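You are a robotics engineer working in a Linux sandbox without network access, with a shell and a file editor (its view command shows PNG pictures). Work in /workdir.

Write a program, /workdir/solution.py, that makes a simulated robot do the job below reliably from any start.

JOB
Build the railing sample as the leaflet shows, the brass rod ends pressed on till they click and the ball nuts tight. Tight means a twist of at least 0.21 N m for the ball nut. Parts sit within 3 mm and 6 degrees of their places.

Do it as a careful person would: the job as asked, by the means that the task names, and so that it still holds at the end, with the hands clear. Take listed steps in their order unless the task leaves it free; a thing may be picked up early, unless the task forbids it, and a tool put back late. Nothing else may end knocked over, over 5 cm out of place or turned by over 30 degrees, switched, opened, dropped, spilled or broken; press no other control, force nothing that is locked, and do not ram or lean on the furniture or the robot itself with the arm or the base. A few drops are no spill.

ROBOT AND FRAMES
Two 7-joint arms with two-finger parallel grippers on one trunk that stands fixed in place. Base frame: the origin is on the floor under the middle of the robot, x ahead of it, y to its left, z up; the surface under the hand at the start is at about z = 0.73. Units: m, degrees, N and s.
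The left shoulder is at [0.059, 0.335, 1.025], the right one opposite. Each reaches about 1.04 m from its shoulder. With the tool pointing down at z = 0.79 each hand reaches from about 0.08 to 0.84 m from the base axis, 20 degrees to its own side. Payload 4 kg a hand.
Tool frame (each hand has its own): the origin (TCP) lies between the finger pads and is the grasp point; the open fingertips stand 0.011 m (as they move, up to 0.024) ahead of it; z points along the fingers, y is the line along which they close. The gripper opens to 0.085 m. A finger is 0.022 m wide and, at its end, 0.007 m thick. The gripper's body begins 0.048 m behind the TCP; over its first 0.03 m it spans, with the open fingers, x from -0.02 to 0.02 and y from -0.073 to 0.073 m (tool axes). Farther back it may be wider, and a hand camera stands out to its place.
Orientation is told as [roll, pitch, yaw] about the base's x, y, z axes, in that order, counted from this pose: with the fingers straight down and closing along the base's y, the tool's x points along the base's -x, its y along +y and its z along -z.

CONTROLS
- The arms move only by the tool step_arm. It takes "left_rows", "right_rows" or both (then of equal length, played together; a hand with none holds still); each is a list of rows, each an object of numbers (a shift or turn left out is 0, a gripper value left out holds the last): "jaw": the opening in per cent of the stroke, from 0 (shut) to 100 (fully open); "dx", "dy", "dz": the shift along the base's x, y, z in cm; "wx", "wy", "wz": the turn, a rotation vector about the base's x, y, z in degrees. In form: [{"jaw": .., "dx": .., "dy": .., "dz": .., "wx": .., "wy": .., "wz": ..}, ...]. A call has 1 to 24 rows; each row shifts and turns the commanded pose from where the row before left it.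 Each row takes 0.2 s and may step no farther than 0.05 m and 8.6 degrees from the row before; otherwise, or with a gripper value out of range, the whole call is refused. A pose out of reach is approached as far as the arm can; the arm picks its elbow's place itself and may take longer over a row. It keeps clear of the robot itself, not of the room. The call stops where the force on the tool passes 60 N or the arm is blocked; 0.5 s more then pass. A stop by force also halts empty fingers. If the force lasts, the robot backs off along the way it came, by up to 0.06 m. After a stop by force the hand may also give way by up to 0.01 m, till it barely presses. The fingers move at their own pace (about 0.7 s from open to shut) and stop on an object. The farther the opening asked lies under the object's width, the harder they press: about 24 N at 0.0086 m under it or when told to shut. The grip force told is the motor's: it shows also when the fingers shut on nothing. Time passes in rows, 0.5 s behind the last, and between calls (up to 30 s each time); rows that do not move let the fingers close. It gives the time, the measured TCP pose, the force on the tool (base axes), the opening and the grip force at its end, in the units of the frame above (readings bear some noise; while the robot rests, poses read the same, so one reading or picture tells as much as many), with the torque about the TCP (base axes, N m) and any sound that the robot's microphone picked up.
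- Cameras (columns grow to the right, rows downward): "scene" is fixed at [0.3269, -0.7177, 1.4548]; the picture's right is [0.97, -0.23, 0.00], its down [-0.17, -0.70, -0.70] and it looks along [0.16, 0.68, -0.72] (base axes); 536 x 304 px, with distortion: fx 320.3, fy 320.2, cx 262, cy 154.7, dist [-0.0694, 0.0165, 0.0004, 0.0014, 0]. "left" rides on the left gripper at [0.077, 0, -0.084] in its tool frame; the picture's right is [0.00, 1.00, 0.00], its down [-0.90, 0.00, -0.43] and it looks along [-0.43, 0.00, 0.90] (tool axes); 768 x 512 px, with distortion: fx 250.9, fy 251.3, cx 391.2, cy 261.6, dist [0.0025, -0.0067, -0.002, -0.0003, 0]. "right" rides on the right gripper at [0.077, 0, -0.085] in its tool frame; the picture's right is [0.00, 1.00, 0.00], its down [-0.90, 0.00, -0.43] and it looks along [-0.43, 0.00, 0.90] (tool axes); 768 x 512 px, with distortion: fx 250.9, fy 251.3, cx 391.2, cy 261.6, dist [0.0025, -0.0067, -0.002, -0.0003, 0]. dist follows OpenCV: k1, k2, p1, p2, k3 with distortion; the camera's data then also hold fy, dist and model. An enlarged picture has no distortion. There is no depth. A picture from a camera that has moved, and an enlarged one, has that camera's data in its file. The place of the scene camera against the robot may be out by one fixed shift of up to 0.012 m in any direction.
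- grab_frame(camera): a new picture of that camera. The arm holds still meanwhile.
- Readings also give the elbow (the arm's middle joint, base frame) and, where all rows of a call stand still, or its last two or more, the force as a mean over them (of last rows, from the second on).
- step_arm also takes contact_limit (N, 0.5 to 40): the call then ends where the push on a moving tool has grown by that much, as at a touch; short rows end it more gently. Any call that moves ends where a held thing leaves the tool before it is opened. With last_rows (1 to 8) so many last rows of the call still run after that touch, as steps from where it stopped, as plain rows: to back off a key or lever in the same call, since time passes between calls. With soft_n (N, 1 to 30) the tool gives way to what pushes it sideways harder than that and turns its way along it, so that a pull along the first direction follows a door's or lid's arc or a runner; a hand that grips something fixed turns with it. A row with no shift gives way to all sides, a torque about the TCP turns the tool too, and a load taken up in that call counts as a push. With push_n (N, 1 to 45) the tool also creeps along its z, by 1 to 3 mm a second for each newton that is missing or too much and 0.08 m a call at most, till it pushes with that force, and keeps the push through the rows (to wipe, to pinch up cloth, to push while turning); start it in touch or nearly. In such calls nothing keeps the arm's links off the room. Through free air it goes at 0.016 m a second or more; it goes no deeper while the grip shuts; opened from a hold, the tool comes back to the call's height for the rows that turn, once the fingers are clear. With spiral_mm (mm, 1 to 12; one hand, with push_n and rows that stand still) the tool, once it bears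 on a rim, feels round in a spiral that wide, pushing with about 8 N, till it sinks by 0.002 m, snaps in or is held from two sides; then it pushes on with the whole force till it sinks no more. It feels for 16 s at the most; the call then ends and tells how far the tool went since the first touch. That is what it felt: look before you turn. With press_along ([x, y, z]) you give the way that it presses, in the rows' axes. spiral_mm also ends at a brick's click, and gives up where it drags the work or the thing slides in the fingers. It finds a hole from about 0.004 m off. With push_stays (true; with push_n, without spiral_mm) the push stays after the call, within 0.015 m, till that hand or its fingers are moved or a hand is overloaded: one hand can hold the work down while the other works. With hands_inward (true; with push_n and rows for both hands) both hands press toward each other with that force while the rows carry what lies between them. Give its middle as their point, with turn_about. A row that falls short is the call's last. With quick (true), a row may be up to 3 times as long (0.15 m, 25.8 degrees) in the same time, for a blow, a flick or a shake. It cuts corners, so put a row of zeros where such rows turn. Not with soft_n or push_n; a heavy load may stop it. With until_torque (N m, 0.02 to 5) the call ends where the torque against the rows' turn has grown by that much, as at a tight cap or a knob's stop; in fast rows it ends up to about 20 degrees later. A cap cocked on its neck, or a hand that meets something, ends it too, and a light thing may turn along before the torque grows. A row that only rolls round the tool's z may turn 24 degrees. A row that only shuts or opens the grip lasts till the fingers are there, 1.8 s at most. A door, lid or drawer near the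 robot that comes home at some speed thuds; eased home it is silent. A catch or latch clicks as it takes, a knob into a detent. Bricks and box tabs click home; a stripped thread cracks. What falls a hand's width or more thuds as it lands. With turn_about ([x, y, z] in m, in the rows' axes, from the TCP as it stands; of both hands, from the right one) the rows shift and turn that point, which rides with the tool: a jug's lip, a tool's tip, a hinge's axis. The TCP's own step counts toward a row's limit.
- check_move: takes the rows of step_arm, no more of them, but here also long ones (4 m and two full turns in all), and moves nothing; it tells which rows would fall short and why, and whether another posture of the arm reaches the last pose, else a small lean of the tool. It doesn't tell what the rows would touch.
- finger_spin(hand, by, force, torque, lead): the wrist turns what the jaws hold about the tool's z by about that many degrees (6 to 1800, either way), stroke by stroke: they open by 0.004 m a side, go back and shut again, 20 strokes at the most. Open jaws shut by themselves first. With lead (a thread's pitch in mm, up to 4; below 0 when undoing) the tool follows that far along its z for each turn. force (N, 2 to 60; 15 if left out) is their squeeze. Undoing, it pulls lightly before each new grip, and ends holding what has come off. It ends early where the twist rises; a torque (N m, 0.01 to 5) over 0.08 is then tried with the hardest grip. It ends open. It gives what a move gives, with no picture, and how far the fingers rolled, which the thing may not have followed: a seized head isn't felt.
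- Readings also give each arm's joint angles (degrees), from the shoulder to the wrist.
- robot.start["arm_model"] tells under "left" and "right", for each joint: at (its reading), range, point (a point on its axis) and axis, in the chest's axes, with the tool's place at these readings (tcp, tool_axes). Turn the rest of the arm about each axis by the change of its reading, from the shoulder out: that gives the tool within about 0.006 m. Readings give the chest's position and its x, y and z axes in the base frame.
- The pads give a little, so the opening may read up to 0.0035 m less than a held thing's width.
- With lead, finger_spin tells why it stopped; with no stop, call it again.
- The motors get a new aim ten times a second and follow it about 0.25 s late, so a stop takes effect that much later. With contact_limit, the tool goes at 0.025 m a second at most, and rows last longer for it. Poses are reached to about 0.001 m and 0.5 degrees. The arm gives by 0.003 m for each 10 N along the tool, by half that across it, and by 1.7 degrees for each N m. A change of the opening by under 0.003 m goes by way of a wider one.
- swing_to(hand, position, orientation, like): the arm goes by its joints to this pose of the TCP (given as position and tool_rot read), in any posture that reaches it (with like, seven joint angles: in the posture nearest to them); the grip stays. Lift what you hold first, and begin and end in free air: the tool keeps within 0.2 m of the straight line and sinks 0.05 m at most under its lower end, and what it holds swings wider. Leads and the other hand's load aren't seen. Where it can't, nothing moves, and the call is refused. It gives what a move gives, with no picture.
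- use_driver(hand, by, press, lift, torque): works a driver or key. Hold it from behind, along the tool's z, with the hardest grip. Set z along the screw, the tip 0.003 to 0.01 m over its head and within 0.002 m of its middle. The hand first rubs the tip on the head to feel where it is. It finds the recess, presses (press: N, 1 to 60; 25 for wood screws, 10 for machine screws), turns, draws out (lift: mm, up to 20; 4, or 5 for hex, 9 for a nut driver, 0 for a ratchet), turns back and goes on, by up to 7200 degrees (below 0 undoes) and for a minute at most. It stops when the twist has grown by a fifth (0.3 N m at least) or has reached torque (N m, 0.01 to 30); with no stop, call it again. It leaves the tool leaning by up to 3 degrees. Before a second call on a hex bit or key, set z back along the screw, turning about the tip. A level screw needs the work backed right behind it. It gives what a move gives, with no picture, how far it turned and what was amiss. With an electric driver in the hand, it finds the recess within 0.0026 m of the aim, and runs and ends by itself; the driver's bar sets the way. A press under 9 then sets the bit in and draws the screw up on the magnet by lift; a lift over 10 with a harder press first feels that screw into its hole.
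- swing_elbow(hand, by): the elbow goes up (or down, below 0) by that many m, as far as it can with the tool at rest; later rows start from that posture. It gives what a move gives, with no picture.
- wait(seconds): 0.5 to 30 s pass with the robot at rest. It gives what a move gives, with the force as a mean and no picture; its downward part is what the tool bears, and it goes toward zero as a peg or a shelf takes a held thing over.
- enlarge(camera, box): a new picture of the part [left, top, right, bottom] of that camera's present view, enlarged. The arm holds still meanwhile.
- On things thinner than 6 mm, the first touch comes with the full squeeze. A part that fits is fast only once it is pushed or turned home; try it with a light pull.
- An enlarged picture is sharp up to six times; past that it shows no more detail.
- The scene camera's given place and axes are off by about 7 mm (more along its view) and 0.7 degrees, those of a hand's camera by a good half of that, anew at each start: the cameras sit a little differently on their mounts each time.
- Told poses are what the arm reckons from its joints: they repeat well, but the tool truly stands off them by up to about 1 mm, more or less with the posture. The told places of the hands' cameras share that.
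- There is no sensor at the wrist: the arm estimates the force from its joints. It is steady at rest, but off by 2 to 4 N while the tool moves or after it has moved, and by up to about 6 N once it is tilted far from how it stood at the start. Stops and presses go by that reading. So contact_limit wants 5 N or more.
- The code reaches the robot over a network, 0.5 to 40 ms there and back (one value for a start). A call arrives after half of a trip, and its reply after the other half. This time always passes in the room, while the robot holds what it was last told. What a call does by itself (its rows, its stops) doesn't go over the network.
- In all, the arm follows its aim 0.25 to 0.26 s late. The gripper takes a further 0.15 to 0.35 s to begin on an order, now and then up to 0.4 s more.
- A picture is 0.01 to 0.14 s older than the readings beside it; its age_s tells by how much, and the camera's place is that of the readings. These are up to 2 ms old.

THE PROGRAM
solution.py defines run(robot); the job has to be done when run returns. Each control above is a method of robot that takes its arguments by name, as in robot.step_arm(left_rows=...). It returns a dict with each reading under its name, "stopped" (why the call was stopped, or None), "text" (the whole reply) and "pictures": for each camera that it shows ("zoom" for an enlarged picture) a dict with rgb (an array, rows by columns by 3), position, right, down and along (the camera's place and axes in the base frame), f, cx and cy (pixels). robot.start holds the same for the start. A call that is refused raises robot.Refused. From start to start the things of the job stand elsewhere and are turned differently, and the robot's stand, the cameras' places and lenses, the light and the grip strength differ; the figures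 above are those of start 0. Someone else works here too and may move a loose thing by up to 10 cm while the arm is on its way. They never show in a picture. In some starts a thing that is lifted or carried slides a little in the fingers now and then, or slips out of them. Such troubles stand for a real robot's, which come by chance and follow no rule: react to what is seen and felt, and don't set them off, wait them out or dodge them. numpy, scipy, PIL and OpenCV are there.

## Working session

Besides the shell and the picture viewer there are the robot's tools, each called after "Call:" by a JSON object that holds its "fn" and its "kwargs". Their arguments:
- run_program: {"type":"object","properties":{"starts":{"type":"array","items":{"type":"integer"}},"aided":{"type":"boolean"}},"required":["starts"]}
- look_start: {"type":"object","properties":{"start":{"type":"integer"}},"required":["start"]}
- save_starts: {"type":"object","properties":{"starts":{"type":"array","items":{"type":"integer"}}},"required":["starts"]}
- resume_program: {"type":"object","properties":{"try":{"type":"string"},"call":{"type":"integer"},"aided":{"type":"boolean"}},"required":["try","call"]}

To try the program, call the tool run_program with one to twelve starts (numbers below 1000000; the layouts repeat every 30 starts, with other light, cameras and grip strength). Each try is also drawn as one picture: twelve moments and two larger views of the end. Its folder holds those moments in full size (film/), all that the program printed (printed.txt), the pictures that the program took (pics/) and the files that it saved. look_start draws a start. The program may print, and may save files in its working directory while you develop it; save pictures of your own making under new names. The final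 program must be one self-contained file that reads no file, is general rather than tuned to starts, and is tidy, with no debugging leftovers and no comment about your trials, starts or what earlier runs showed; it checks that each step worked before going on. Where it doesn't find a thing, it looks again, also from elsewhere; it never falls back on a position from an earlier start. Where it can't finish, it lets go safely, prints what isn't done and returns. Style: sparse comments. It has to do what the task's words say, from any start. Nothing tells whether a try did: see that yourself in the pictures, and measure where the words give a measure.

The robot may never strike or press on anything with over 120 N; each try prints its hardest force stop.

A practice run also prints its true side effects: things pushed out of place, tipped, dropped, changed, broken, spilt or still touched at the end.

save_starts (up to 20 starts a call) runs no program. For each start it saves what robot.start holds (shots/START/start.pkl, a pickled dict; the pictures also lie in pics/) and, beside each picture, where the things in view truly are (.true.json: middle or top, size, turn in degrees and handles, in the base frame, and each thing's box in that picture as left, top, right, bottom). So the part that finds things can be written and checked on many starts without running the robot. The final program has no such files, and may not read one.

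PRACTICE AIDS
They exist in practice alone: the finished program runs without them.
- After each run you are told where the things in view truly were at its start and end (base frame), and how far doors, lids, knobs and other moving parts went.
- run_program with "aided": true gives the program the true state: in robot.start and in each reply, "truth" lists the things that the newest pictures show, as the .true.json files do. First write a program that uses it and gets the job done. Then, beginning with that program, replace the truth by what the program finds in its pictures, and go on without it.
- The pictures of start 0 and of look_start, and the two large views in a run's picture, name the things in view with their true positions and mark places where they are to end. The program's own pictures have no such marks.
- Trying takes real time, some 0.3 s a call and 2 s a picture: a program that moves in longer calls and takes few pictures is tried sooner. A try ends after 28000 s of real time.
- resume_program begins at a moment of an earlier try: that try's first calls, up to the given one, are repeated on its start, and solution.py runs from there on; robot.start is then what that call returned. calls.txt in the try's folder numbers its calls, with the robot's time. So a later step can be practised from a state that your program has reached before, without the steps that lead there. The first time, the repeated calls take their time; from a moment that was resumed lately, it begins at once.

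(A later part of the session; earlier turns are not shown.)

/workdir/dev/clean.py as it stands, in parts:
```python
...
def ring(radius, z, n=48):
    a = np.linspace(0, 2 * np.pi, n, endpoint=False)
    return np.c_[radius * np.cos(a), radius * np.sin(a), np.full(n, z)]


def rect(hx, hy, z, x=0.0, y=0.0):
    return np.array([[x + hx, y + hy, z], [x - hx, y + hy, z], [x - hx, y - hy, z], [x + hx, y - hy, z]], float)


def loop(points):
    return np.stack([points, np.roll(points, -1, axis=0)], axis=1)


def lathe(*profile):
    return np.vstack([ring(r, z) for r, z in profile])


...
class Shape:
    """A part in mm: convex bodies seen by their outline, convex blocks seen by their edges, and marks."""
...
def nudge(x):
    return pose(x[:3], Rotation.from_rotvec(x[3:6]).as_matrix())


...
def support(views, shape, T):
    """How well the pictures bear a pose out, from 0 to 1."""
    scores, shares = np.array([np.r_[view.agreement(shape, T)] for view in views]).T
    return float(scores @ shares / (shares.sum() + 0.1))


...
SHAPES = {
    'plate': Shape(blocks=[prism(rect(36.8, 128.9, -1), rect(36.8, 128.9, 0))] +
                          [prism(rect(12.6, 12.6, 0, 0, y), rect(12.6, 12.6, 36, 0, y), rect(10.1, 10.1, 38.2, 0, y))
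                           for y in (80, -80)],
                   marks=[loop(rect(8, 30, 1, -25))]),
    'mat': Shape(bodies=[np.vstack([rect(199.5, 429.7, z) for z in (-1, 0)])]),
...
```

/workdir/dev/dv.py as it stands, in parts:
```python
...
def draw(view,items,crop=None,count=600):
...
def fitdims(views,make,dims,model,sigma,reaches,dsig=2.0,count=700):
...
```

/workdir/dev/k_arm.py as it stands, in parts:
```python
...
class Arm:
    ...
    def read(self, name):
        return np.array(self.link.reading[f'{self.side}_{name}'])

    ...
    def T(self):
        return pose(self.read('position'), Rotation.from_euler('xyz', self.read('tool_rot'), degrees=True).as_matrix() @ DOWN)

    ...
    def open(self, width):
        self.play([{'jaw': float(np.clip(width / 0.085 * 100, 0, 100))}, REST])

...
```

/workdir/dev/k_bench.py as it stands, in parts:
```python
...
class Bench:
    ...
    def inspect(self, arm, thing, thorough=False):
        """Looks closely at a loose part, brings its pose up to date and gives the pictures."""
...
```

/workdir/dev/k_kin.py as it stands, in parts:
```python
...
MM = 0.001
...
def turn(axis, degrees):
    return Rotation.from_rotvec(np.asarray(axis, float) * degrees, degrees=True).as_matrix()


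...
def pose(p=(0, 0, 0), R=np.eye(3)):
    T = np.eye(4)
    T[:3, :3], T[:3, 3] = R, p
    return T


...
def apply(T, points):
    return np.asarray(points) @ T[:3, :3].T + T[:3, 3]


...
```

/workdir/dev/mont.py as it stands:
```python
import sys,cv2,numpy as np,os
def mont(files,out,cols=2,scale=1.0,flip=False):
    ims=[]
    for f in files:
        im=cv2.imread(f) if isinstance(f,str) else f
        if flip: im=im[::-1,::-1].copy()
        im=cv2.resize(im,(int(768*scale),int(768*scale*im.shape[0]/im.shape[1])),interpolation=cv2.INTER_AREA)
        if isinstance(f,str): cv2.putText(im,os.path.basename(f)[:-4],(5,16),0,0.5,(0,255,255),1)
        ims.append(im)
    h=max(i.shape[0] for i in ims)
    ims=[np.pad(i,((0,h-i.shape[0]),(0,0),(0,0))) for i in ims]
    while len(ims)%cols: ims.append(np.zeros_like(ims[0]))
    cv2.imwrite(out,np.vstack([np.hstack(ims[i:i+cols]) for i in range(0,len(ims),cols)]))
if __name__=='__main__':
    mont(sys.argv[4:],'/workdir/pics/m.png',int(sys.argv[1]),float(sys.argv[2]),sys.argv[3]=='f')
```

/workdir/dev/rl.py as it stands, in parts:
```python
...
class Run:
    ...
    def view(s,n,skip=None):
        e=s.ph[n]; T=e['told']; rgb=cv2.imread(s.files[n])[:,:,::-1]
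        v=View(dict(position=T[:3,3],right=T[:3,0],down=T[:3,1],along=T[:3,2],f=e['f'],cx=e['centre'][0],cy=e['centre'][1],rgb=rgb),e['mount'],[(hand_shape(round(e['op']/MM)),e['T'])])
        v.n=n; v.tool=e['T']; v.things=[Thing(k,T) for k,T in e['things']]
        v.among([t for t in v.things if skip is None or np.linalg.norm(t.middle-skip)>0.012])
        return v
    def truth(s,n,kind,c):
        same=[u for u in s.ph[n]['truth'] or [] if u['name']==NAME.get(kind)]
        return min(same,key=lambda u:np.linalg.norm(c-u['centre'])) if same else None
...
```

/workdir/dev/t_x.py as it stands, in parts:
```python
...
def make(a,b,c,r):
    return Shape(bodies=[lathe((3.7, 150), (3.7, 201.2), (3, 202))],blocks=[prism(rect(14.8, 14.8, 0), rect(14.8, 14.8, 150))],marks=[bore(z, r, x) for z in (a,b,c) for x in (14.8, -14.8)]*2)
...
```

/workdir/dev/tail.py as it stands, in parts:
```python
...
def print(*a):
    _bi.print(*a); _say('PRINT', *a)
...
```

View /workdir/pics/m.png

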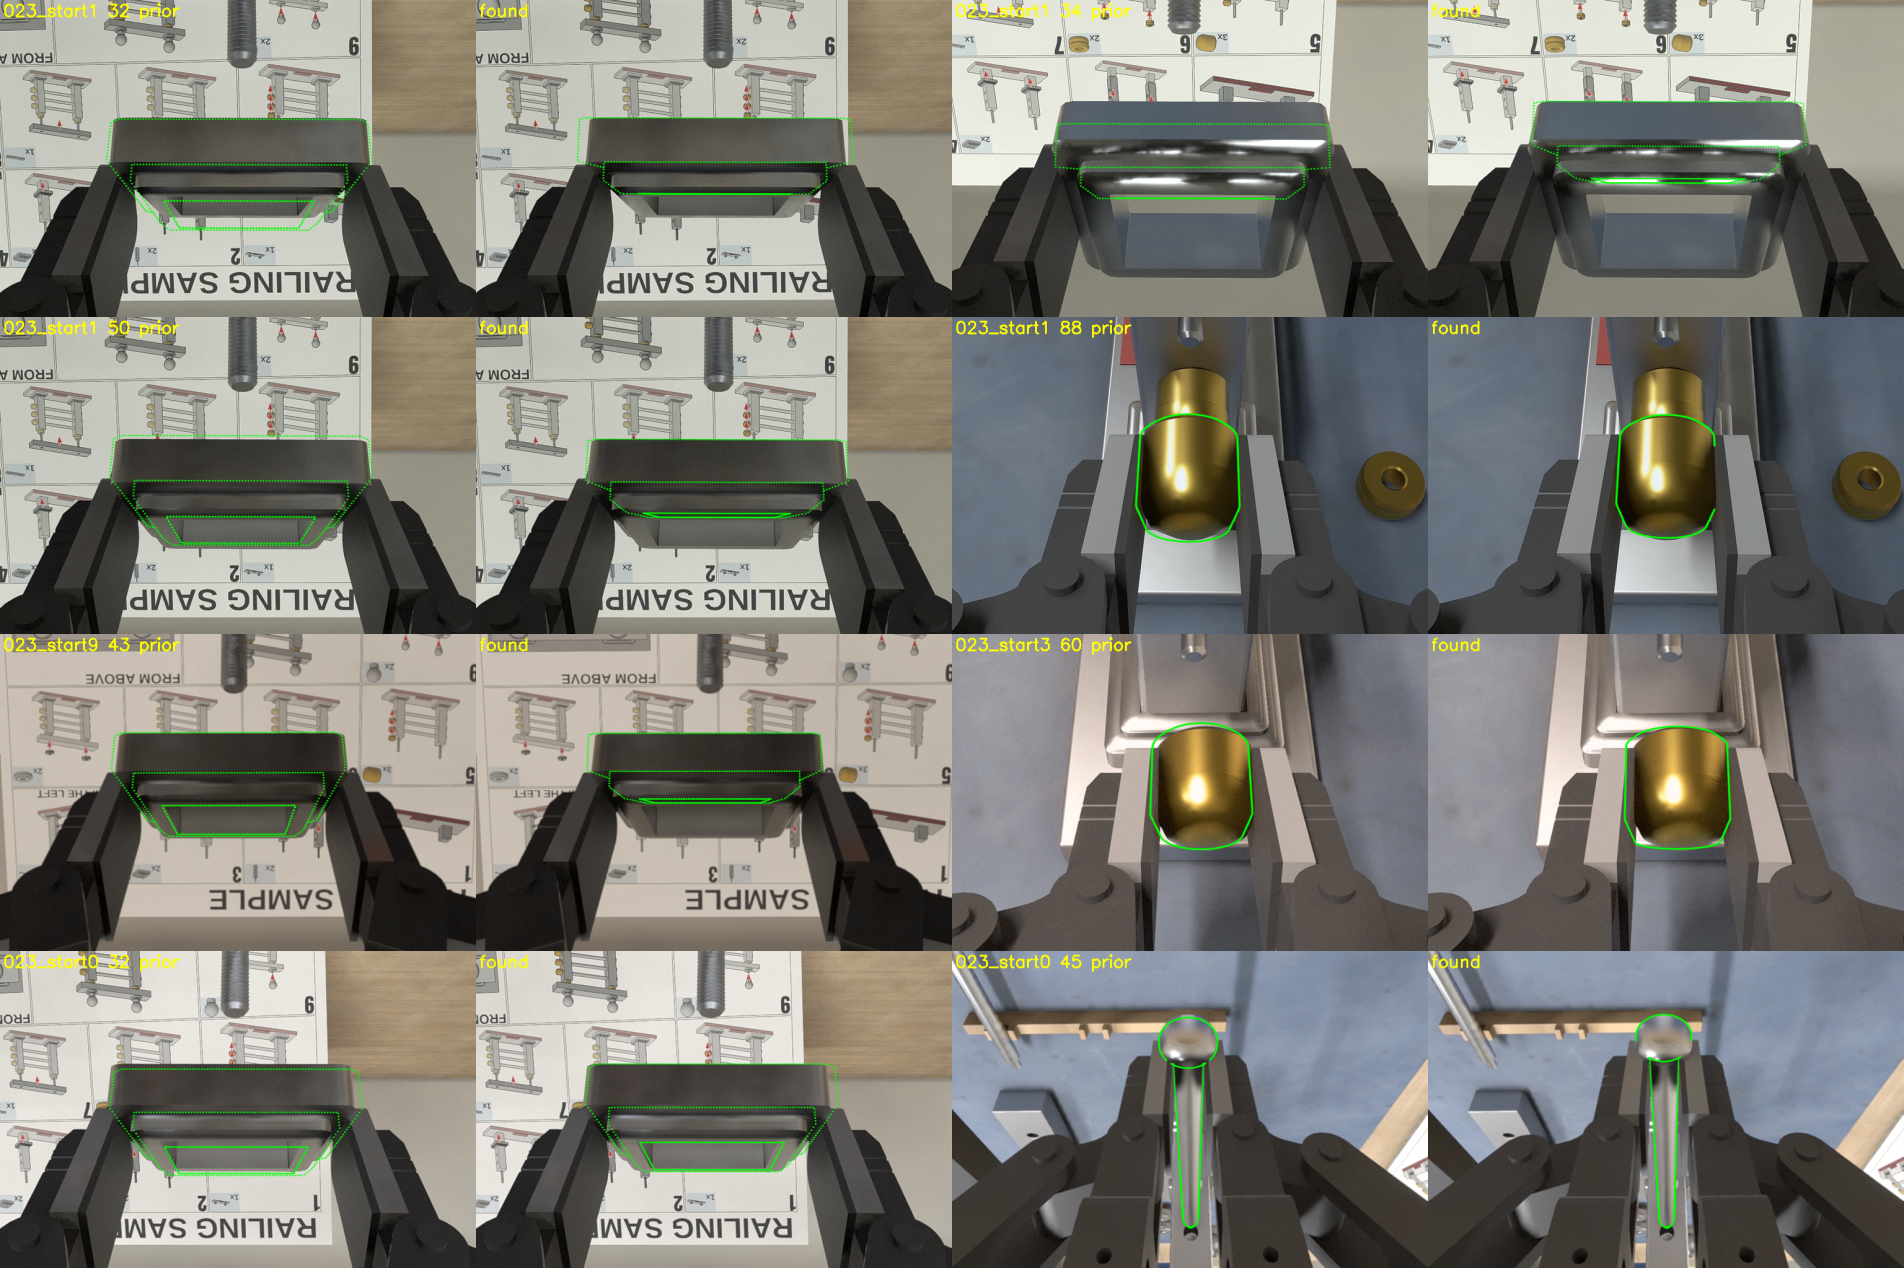

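```bash
cd /workdir; sed -n '88,96p;103,110p;557,566p;594,601p' runs/023_start1/calls.txt | cut -c1-260; cat > dev/t_rg2.py <<'E'
exec(open('/workdir/dev/rl.py').read())
for name in sys.argv[1:]:
    R=Run(name); last=None
    for e in R.log:
        if e[0]=='regrip':
            _,(n,),kind,grip,tool,r=e
            if last is not None and n==last+1: last=n; continue
            last=n
            c=apply(tool@grip,SHAPES[kind].middle); u=R.truth(n,kind,c)
            if u is None: continue
            d=(np.array(u['centre'])-c)@tool[:3,:3]/MM
            print(name[-6:],n,kind,R.ph[n]['side'][0],'true-prior (tool)',d.round(1),'tilt',u['tilt'],round(float(np.degrees(np.arccos(np.clip((tool@grip)[2,2],-1,1))))),'op',round(R.ph[n]['op']/MM,1))
E
python dev/t_rg2.py 023_start1 023_start3 023_start9 023_start0
```

```text
88 171.7 s enlarge
89 172.9 s step_arm
90 175.0 s step_arm
91 176.8 s step_arm
92 178.1 s step_arm
93 180.5 s step_arm
94 182.0 s wait
95 183.4 s step_arm
96 188.9 s step_arm
103 201.0 s enlarge
104 202.2 s step_arm
105 204.3 s step_arm
106 206.1 s step_arm
107 207.5 s step_arm
108 212.3 s step_arm
109 212.4 s enlarge
110 214.4 s step_arm
557 1067.2 s step_arm
558 1068.1 s step_arm
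559 1070.5 s step_arm
560 1072.0 s step_arm
561 1073.1 s step_arm
562 1084.0 s step_arm
563 1097.7 s swing_to
564 1098.7 s step_arm
565 1100.2 s wait
566 1101.6 s step_arm
594 1152.2 s enlarge
595 1153.3 s step_arm
596 1155.7 s step_arm
597 1157.7 s step_arm
598 1158.8 s step_arm
599 1162.5 s step_arm
600 1164.1 s wait
601 1165.4 s step_arm
start1 21 post r true-prior (tool) [-0.4 -0.4  0.8] tilt 0 0 op 29.9
start1 25 post r true-prior (tool) [-0.7  0.6 -0.3] tilt 0 0 op 29.9
start1 32 cover l true-prior (tool) [1.6 0.3 1.9] tilt 4 0 op 52.0
start1 50 cover l true-prior (tool) [-0.8 -0.7 -0.1] tilt 0 0 op 52.0
start1 63 cover l true-prior (tool) [ 0.7 -0.5 -0. ] tilt 0 0 op 52.0
start1 67 rod l true-prior (tool) [-0.2  0.   0.9] tilt 90 90 op 9.5
start1 71 rod l true-prior (tool) [-0.4 -0.2  0.2] tilt 90 90 op 9.5
start1 75 rod l true-prior (tool) [-0.  -0.2  0.2] tilt 90 90 op 9.5
start1 80 end r true-prior (tool) [-1.1  0.9 -0.2] tilt 90 90 op 20.1
start1 84 end r true-prior (tool) [-12.9   0.1  46.6] tilt 90 90 op 20.1
start1 88 end r true-prior (tool) [-2.   0.1  0.3] tilt 90 90 op 19.7
start1 93 neck l true-prior (tool) [ 0.4 -0.3  0.5] tilt 1 0 op 25.2
start1 97 neck l true-prior (tool) [ 0.5  0.6 -0.1] tilt 0 0 op 25.2
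start1 101 rail l true-prior (tool) [ 0.5  0.5 -0.3] tilt 0 0 op 40.1
start1 105 washer l true-prior (tool) [ 0.5 -0.3  0.1] tilt 1 0 op 35.7
start1 109 washer l true-prior (tool) [1.2 0.1 0.3] tilt 1 0 op 36.0
start1 115 nut l true-prior (tool) [ 0.2 -0.2  0.1] tilt 0 0 op 32.0
start1 125 nut l true-prior (tool) [ 0.8 -0.8  1.1] tilt 0 0 op 33.3
start3 22 post r true-prior (tool) [-0.9  0.  -0.5] tilt 0 0 op 30.0
start3 31 post r true-prior (tool) [0.6 0.6 0.1] tilt 0 0 op 30.0
start3 34 post r true-prior (tool) [ 0.2  0.1 -0.2] tilt 0 0 op 30.0
start3 39 cover l true-prior (tool) [ 0.   0.  -0.1] tilt 0 0 op 52.0
start3 43 cover l true-prior (tool) [0.2 0.3 0.4] tilt 0 0 op 52.0
start3 47 rod l true-prior (tool) [-0.3 -0.1  0. ] tilt 90 90 op 9.6
start3 51 rod l true-prior (tool) [-0.3  0.1  0.2] tilt 90 90 op 9.6
start3 55 rod l true-prior (tool) [ 0.1 -0.1  0.5] tilt 90 90 op 9.6
start3 60 end r true-prior (tool) [-0.1  0.1 -0.1] tilt 90 90 op 19.9
start3 68 end r true-prior (tool) [-0.1 -0.1 -0.6] tilt 90 90 op 19.6
start9 21 post r true-prior (tool) [0.  0.4 0.2] tilt 1 0 op 29.9
start9 26 post r true-prior (tool) [ 0.5  0.3 -0.1] tilt 0 0 op 29.9
start9 30 cover r true-prior (tool) [-0.1  0.7  0.7] tilt 1 0 op 52.0
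start9 39 cover l true-prior (tool) [0.4 0.4 0.4] tilt 0 0 op 52.0
start9 43 cover l true-prior (tool) [ 0.9  0.6 -0.5] tilt 0 0 op 52.0
start0 21 post r true-prior (tool) [-1.  -0.   0.1] tilt 0 0 op 30.1
start0 28 post r true-prior (tool) [1.6 0.3 0.3] tilt 0 0 op 30.1
start0 32 cover r true-prior (tool) [-0.3  0.3  1.9] tilt 0 0 op 52.0
start0 37 cover l true-prior (tool) [-0.  -0.1 -0.7] tilt 1 0 op 52.0
start0 41 rod l true-prior (tool) [-1.   0.6 -0.1] tilt 90 90 op 9.6
start0 45 rod l true-prior (tool) [-0.   0.   0.4] tilt 90 90 op 9.6
start0 57 rod l true-prior (tool) [-0.7  0.6  0.8] tilt 90 90 op 9.9
start0 107 rod l true-prior (tool) [-4.8 -0.2  2.3] tilt 91 90 op 9.9
```

```bash
cd /workdir; cat > dev/t_a.py <<'E'
exec(open('/workdir/dev/rl.py').read())
ims=[]
for name,n in (('023_start3',39),('023_start1',36),('023_start1',61),('023_start3',38)):
    R=Run(name); v=R.view(n); ims.append(draw(v,[]))
mont(ims,'/workdir/pics/m.png',2,1)
E
python dev/t_a.py; sed -n 40,70p dev/dv.py
```

```text
        d=d0+(x*sig)[n:]; S=make(**dict(zip(names,d))); V0=verts(S)
        dV=np.array([(verts(make(**dict(zip(names,d+e*0.01))))-V0)/0.01 for e in np.eye(len(d))])
        Ts,Cs=model((x*sig)[:n]); M=[]
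        if np.ndim(Ts)==2: Ts=[Ts]*len(views)
        for v,c,T in zip(views,Cs,Ts):
            v.T=c; m=v.match(S,T,reach,count); hulls(S,apply(inv(T),v.eye)); M.append(m+locate_on(S,m[0])+(v.scale(apply(T,S.middle))*reach/4,))
        wt=np.concatenate([m[3] for m in M])
        def mis(x):
            Ts,Cs=model((x*sig)[:n]); Vv=V0+np.einsum('d,dvk->vk',d0+(x*sig)[n:]-d,dV)
            if np.ndim(Ts)==2: Ts=[Ts]*len(views)
            return np.concatenate([((v.pixels(apply(inv(c)@T,Vv[P[:,0]]*(1-t[:,None])+Vv[P[:,1]]*t[:,None]))*nr).sum(1)-tg)/s for v,c,T,(p,nr,tg,w,P,t,s) in zip(views,Cs,Ts,M)])
        r=mis(x); J=np.array([(mis(x+e)-r)/1e-3 for e in 1e-3*np.eye(len(x))]).T; st=np.zeros(len(x))
        for k in range(8):
            w=0.3*wt/(1+(r+J@st)**2/(9 if k<2 else 1))**(1 if k<5 else 2)
            st=-np.linalg.solve(J.T@(w[:,None]*J)+np.eye(len(x)),J.T@(w*r)+x)
        x=x+st
    return (x*sig)[:n],dict(zip(names,np.round(d0+(x*sig)[n:],2).tolist())),float((wt*(np.abs(r+J@st)<1.5)).mean())
```

View /workdir/pics/m.png

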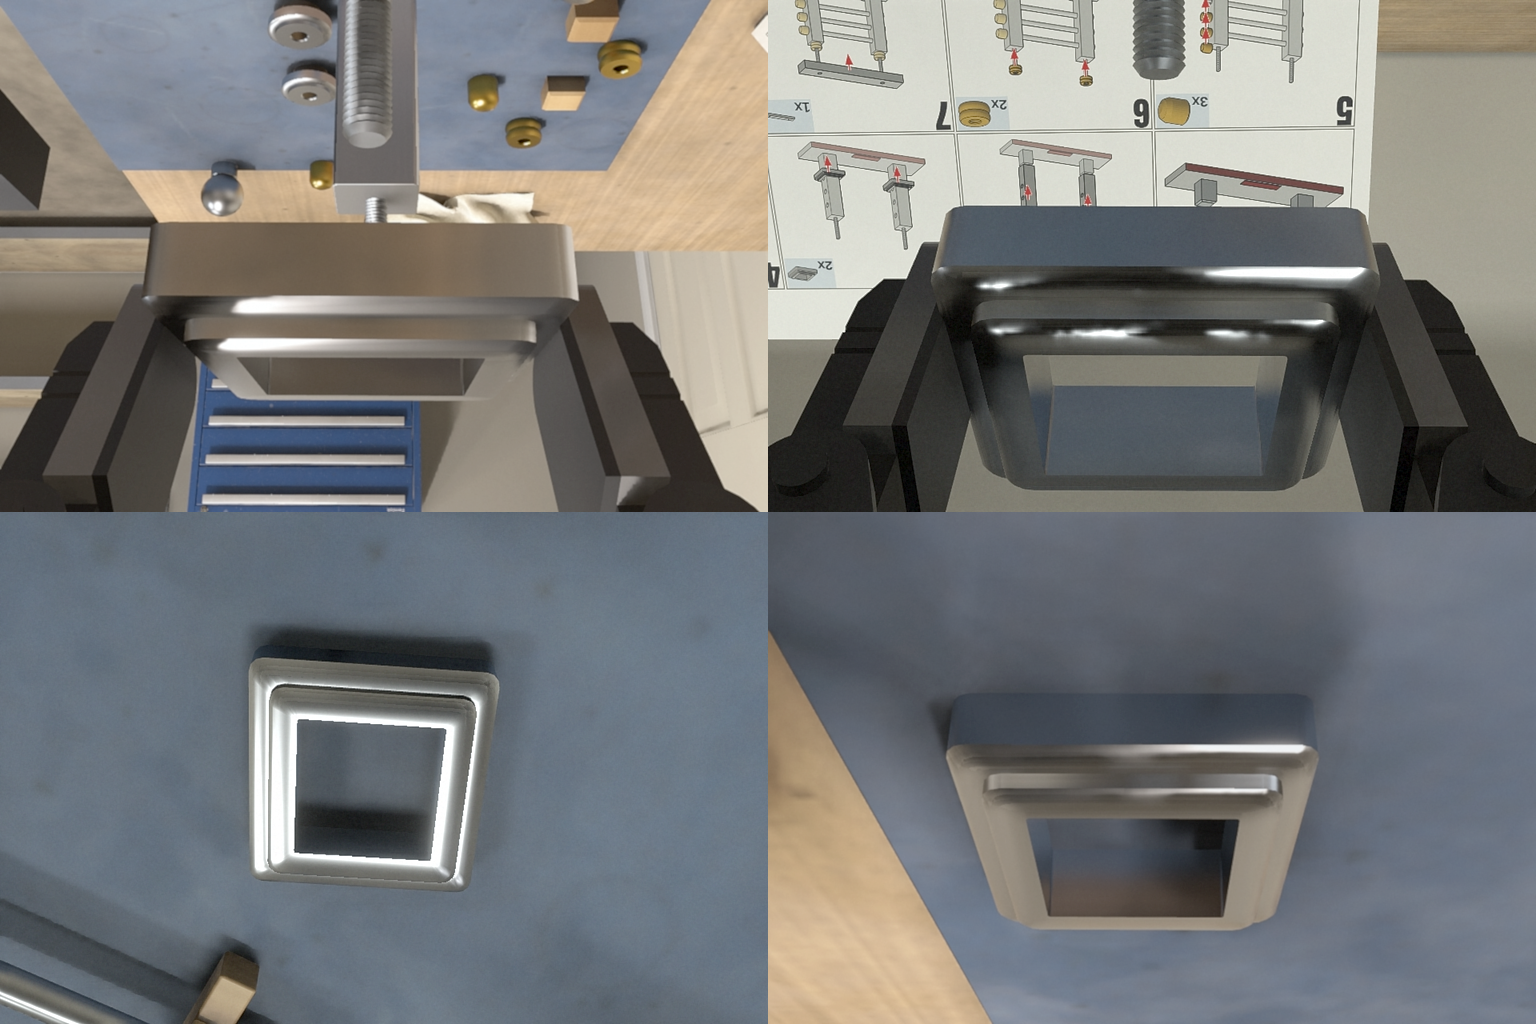

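```bash
cd /workdir; cat > dev/t_dims2.py <<'E'
exec(open('/workdir/dev/rl.py').read())
def rounded(half, r, z):
    a=np.radians(np.arange(0,91,22.5))
    q=np.c_[half-r+r*np.cos(a),half-r+r*np.sin(a),np.full(len(a),z)]
    return np.vstack([q@turn(Z,k).T for k in (0,90,180,270)])
def cover(r=4,z1=7.5,h1=24.5,z2=9,h3=21.3,r3=3,z3=12.3,h4=19.5,hole=15.55,H=14,W=26):
    return Shape(bodies=[np.vstack([rounded(W,r,0),rounded(W,r,z1),rounded(h1,r-1,z2)]),np.vstack([rounded(h3,r3,z2),rounded(h3,r3,z3),rounded(h4,r3-1,H)])],marks=[loop(rect(hole,hole,H))]*2)
def end(r0=8.6,z1=1.2,R=10,z2=15.6,r3=8,z3=19.8,r4=4,H=21):
    return Shape(bodies=[lathe((r0,0),(R,z1),(R,z2),(r3,z3),(r4,H))])
def rod(R=9,z1=-2,r2=6.5,z2=-4.3,r3=2.5,z3=-5.4,r=5,L=188.7):
    return Shape(bodies=[lathe((R, 0), (R, z1), (r2, z2), (r3, z3)), lathe((r, 0), (r, L), (3.7, 190)),lathe((3, 190), (3, 198.7), (2.3, 199.5))])
def neck(r0=11.6,r1=12.55,R=12.9,h=7.2,z2=7.4,a=5.3,b=4.5):
    return Shape(bodies=[lathe((r0, z), (r1, z + h/4), (R, z + h/2), (r1, z + h*.75), (r0, z + h)) for z in (0*z2, z2)],marks=[loop(ring(a, h+z2)), loop(ring(b, 13.9)), loop(ring(a, 0))])
def washer(R=18,z1=6.3,r2=16.3,z2=7.4,r3=13.5,H=9.6,a=5.35):
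    return Shape(bodies=[lathe((R, 0), (R, z1), (r2, z2)), lathe((r3, z2), (r3, H))],marks=[loop(ring(a, H)), loop(ring(r3, H))])
import inspect
kind=sys.argv[1]; make=globals()[kind]
dims={k:v.default for k,v in inspect.signature(make).parameters.items()}
views=[];Ts=[]
for name in ('023_start1','023_start3','023_start9','023_start0'):
    R=Run(name); last=-5
    for e in R.log:
        if e[2:3] and isinstance(e[2],str) and e[2]==kind:
            if e[0]=='regrip':
                n=e[1][0]; T=e[4]@e[3]; ok=n!=last+1 and (name,n) not in (('023_start1',32),('023_start1',88),('023_start0',107)); last=n
                if not ok: continue
            elif e[0]=='weigh' and len(e[1])==1 and e[6]>.5: n=e[1][0]; T=e[5]
            else: continue
            v=R.view(n,apply(T,SHAPES[kind].middle)); views.append(v); Ts.append(T); v.tag=(name[-1],n,e[0][0])
print(len(views))
Cs=[v.T for v in views]
sig=np.tile([.5*MM,.5*MM,.4*MM,.004,.004,.004],len(views))
model=lambda x:([pose(x[6*i:6*i+3])@T@nudge(np.r_[0,0,0,x[6*i+3:6*i+6]]) for i,T in enumerate(Ts)],Cs)
x,d,q=fitdims(views,make,dims,model,sig,np.array([1.5,1.2,.9,.7,.5])*MM,dsig=1.0,count=300)
print(d,q)
S=make(**d); T2=model(x)[0]
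print([(v.tag,round(support([v],SHAPES[kind],T),2),round(support([v],S,U),2)) for v,T,U in zip(views,Ts,T2)])
sel=[i for i,v in enumerate(views) if v.tag[2]=='r'][:4]+[i for i,v in enumerate(views) if v.tag[2]!='r'][:2]
mont([draw(views[i],[(S,T2[i])],apply(T2[i],S.corners) if kind!='rod' else apply(T2[i],[[-.02,-.02,-.02],[.02,.02,.02]])) for i in sel],f'/workdir/pics/m_{kind}.png',3,.8)
E
(python dev/t_dims2.py cover & python dev/t_dims2.py end; wait)
```

```text
14
{'r0': 8.17, 'z1': 1.52, 'R': 9.85, 'z2': 15.47, 'r3': 8.21, 'z3': 19.11, 'r4': 4.01, 'H': 21.27} 0.7459558248519897
[(('1', 78, 'w'), 0.97, 1.05), (('1', 79, 'w'), 0.83, 0.93), (('1', 80, 'r'), 0.85, 0.95), (('1', 82, 'w'), 0.94, 0.97), (('1', 83, 'w'), 1.0, 1.05), (('1', 84, 'r'), 0.61, 0.89), (('1', 86, 'w'), 1.02, 1.06), (('1', 87, 'w'), 0.96, 1.04), (('3', 58, 'w'), 0.89, 0.92), (('3', 59, 'w'), 0.83, 0.91), (('3', 60, 'r'), 0.54, 0.86), (('3', 66, 'w'), 0.86, 0.88), (('3', 67, 'w'), 0.77, 0.86), (('3', 68, 'r'), 0.57, 0.89)]
30
{'r': 3.39, 'z1': 8.89, 'h1': 24.58, 'z2': 10.32, 'h3': 21.49, 'r3': 3.17, 'z3': 12.99, 'h4': 20.48, 'hole': 15.52, 'H': 13.97, 'W': 26.04} 0.7372949719429016
[(('1', 27, 'w'), 0.77, 0.82), (('1', 28, 'w'), 0.75, 0.79), (('1', 30, 'w'), 0.65, 0.66), (('1', 31, 'w'), 0.7, 0.77), (('1', 39, 'w'), 0.84, 0.84), (('1', 48, 'w'), 0.66, 0.69), (('1', 49, 'w'), 0.6, 0.67), (('1', 50, 'r'), 0.3, 0.77), (('1', 61, 'w'), 0.91, 0.94), (('1', 62, 'w'), 0.67, 0.77), (('1', 63, 'r'), 0.46, 0.75), (('3', 37, 'w'), 0.79, 0.8), (('3', 38, 'w'), 0.75, 0.84), (('3', 39, 'r'), 0.61, 0.81), (('3', 41, 'w'), 0.92, 0.94), (('3', 42, 'w'), 0.9, 0.97), (('3', 43, 'r'), 0.68, 0.97), (('9', 28, 'w'), 0.59, 0.63), (('9', 30, 'r'), 0.4, 0.64), (('9', 38, 'w'), 0.55, 0.67), (('9', 39, 'r'), 0.45, 0.71), (('9',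 41, 'w'), 0.6, 0.63), (('9', 42, 'w'), 0.63, 0.76), (('9', 43, 'r'), 0.5, 0.73), (('0', 30, 'w'), 0.6, 0.75), (('0', 31, 'w'), 0.66, 0.79), (('0', 32, 'r'), 0.23, 0.77), (('0', 35, 'w'), 0.89, 0.89), (('0', 36, 'w'), 0.81, 0.87), (('0', 37, 'r'), 0.63, 0.82)]
```

```bash
cd /workdir; (python dev/t_dims2.py rod & python dev/t_dims2.py neck; wait; python dev/t_dims2.py washer) | cut -c1-900; python - <<'E'
import cv2,numpy as np
cv2.imwrite('/workdir/pics/m.png',np.vstack([cv2.imread(f'/workdir/pics/m_{k}.png')[:410] for k in ('cover','end','rod')]))
E
```

```text
6
{'r0': 11.71, 'r1': 12.49, 'R': 12.92, 'h': 8.54, 'z2': 6.13, 'a': 5.33, 'b': 4.48} 0.7622624635696411
[(('1', 91, 'w'), 0.88, 0.89), (('1', 92, 'w'), 0.94, 0.97), (('1', 93, 'r'), 0.59, 0.81), (('1', 95, 'w'), 0.92, 0.92), (('1', 96, 'w'), 0.97, 0.98), (('1', 97, 'r'), 0.57, 0.67)]
40
{'R': 8.79, 'z1': -2.75, 'r2': 6.8, 'z2': -4.48, 'r3': 2.5, 'z3': -5.37, 'r': 4.92, 'L': 189.36} 0.4733758270740509
[(('1', 65, 'w'), 0.51, 0.51), (('1', 66, 'w'), 0.62, 0.64), (('1', 67, 'r'), 0.42, 0.51), (('1', 69, 'w'), 0.56, 0.55), (('1', 70, 'w'), 0.64, 0.66), (('1', 71, 'r'), 0.49, 0.52), (('1', 73, 'w'), 0.58, 0.58), (('1', 74, 'w'), 0.62, 0.63), (('1', 75, 'r'), 0.37, 0.51), (('3', 45, 'w'), 0.5, 0.52), (('3', 46, 'w'), 0.66, 0.68), (('3', 47, 'r'), 0.61, 0.64), (('3', 49, 'w'), 0.61, 0.61), (('3', 50, 'w'), 0.7, 0.71), (('3', 51, 'r'), 0.6, 0.61), (('3', 53, 'w'), 0.63, 0.61), (('3', 54, 'w'), 0.71, 0.72), (('3', 55, 'r'), 0.48, 0.65), (('0', 39, 'w'), 0.51, 0.51), (('0', 40, 'w'), 0.64, 0.66), (('0', 41, 'r'), 0.41, 0.48), (('0', 43, 'w'), 0.61, 0.61), (('0', 44, 'w'), 0.65, 0.67), (('0', 45, 'r'), 0.33, 0.54), (('0', 52, 'w'), 0.6, 0.59), (('0', 55, 'w'), 0.57, 0.53), (('0', 56, 'w'), 0.66, 0.67), (('0', 57, 'r'),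 0.48, 0.54), (('0', 62, 'w'), 0.68, 0.68), (('0', 68, 'w'), 0.61, 0.62), (('
6
{'R': 18.07, 'z1': 5.71, 'r2': 16.22, 'z2': 8.62, 'r3': 13.55, 'H': 8.63, 'a': 5.42} 0.7739623785018921
[(('1', 103, 'w'), 0.65, 0.68), (('1', 104, 'w'), 0.72, 0.74), (('1', 105, 'r'), 0.49, 0.6), (('1', 107, 'w'), 0.74, 0.77), (('1', 108, 'w'), 0.75, 0.78), (('1', 109, 'r'), 0.44, 0.63)]
```

View /workdir/pics/m.png

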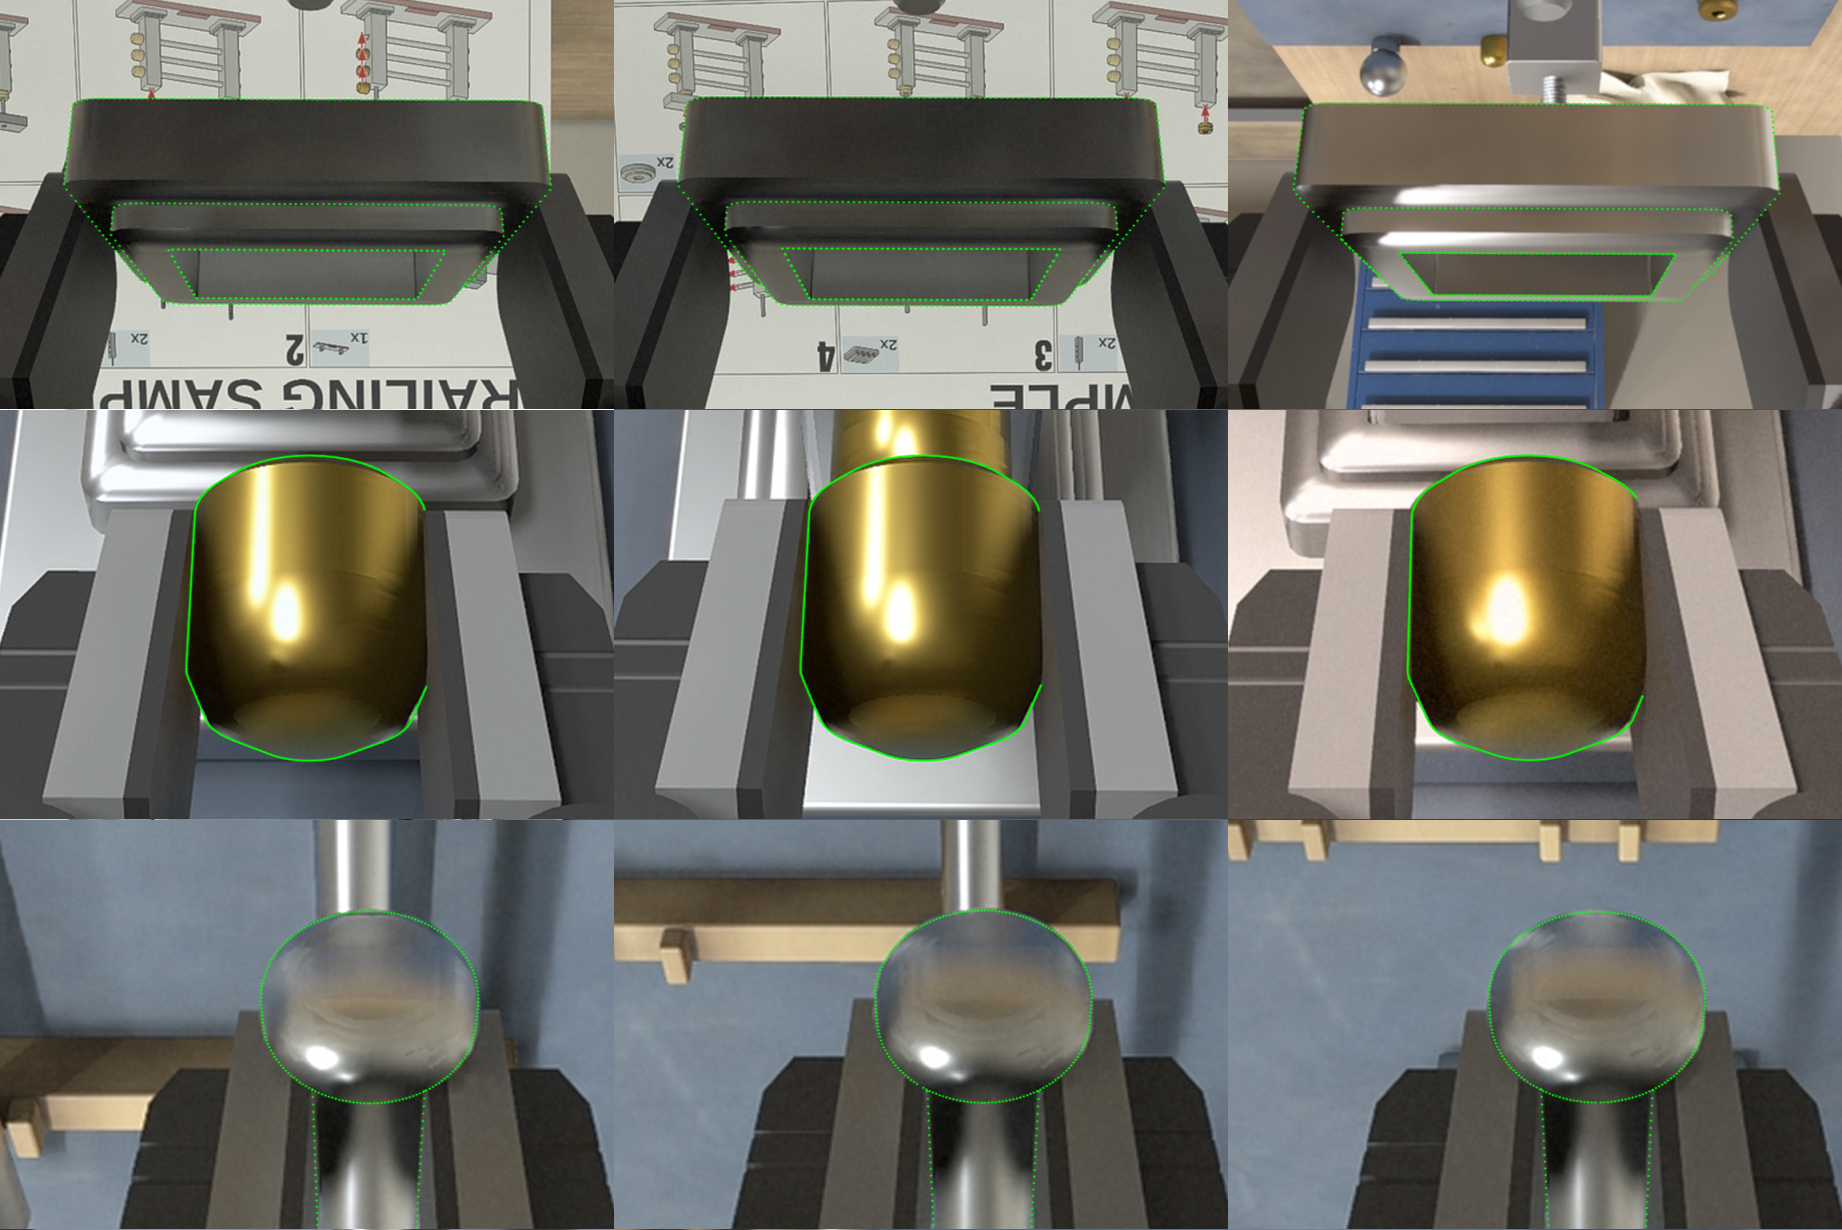

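```bash
cd /workdir; python - <<'E'
import cv2,numpy as np
cv2.imwrite('/workdir/pics/m.png',cv2.resize(np.vstack([cv2.imread(f'/workdir/pics/m_{k}.png')[:410] for k in ('washer','neck')]),None,fx=.8,fy=.8))
E
```

```text
(no output)
```

View /workdir/pics/m.png

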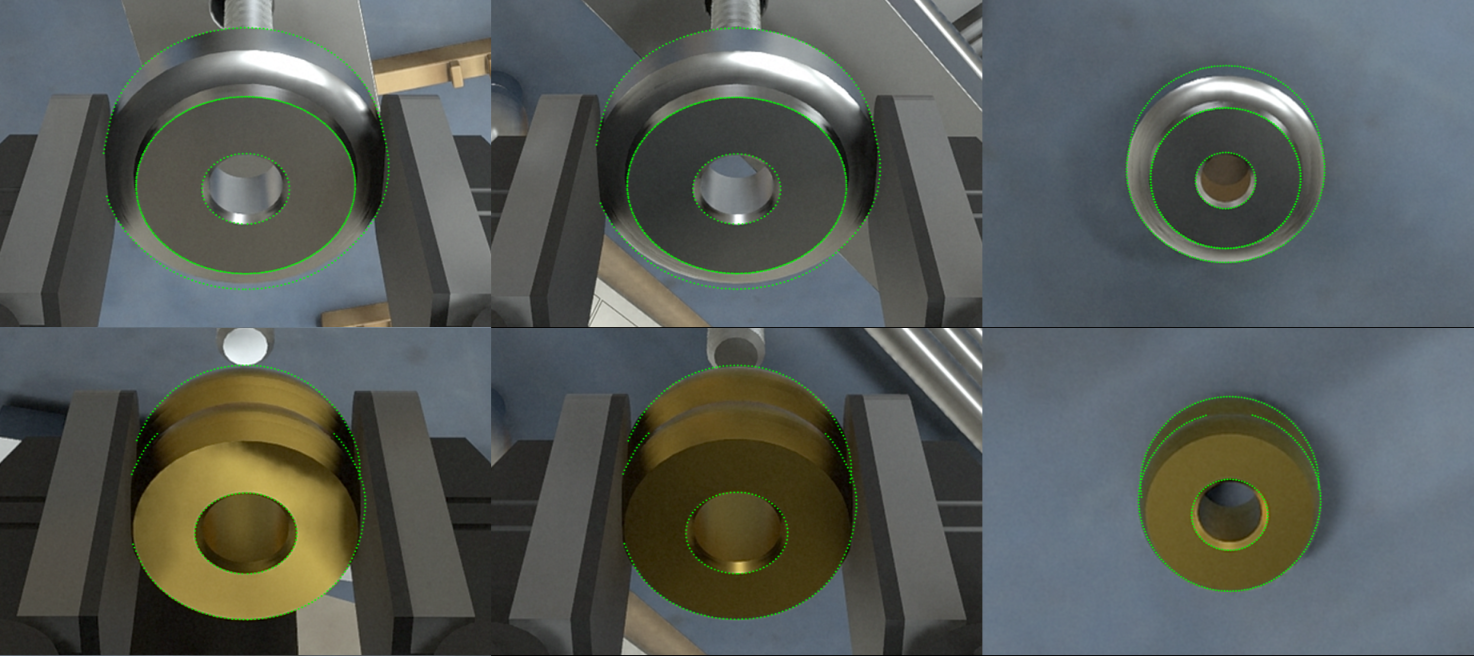

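```bash
cd /workdir; python - <<'E'
s=open('dev/t_dims2.py').read()
a=s.index('def neck('); b=s.index('import inspect')
s=s[:a]+'''def neck(r0=11.5,r1=12.5,z1=1.6,R=12.9,z2=3.5,H=14.2,a=5.3):
    return Shape(bodies=[lathe((r0,0),(r1,z1),(R,z2),(R,H-z2),(r1,H-z1),(r0,H))],marks=[loop(ring(r, z)) for r in (a,r0) for z in (0*H,H)])
def washer(R=18,z1=5,r2=17,z2=6.8,r3=13.5,H=9.0,a=5.35):
    return Shape(bodies=[lathe((R, 0), (R, z1), (r2, z2), (r3, H))],marks=[loop(ring(a, H)), loop(ring(r3, H)), loop(ring(a, 0*H))])
def nut(R=17,c=26.1,r=10,h=9):
    return Shape(bodies=[lathe(*[(R * np.sin(a), c + R * np.cos(a)) for a in np.linspace(0.05, 2.6, 14)]),lathe((r, 0), (r, h))])
'''+s[b:]
open('dev/t_dims2.py','w').write(s)
E
(python dev/t_dims2.py washer & python dev/t_dims2.py neck; wait; python dev/t_dims2.py nut) | cut -c1-900
```

```text
6
{'r0': 11.84, 'r1': 12.56, 'z1': 1.93, 'R': 12.89, 'z2': 3.2, 'H': 13.99, 'a': 5.36} 0.8340914845466614
[(('1', 91, 'w'), 0.88, 0.92), (('1', 92, 'w'), 0.94, 1.04), (('1', 93, 'r'), 0.59, 0.89), (('1', 95, 'w'), 0.92, 0.92), (('1', 96, 'w'), 0.97, 0.97), (('1', 97, 'r'), 0.57, 0.73)]
6
{'R': 18.09, 'z1': 5.62, 'r2': 17.0, 'z2': 6.8, 'r3': 13.56, 'H': 8.59, 'a': 5.42} 0.7875809073448181
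[(('1', 103, 'w'), 0.65, 0.67), (('1', 104, 'w'), 0.72, 0.74), (('1', 105, 'r'), 0.49, 0.6), (('1', 107, 'w'), 0.74, 0.75), (('1', 108, 'w'), 0.75, 0.77), (('1', 109, 'r'), 0.44, 0.64)]
10
{'R': 17.06, 'c': 25.15, 'r': 10.49, 'h': 9.05} 0.6950104236602783
[(('1', 111, 'w'), 0.57, 0.57), (('1', 112, 'w'), 0.67, 0.67), (('1', 113, 'w'), 0.77, 0.77), (('1', 114, 'w'), 0.61, 0.61), (('1', 115, 'r'), 0.69, 0.76), (('1', 117, 'w'), 0.53, 0.54), (('1', 118, 'w'), 0.58, 0.59), (('1', 123, 'w'), 0.54, 0.54), (('1', 124, 'w'), 0.58, 0.59), (('1', 125, 'r'), 0.43, 0.59)]
```

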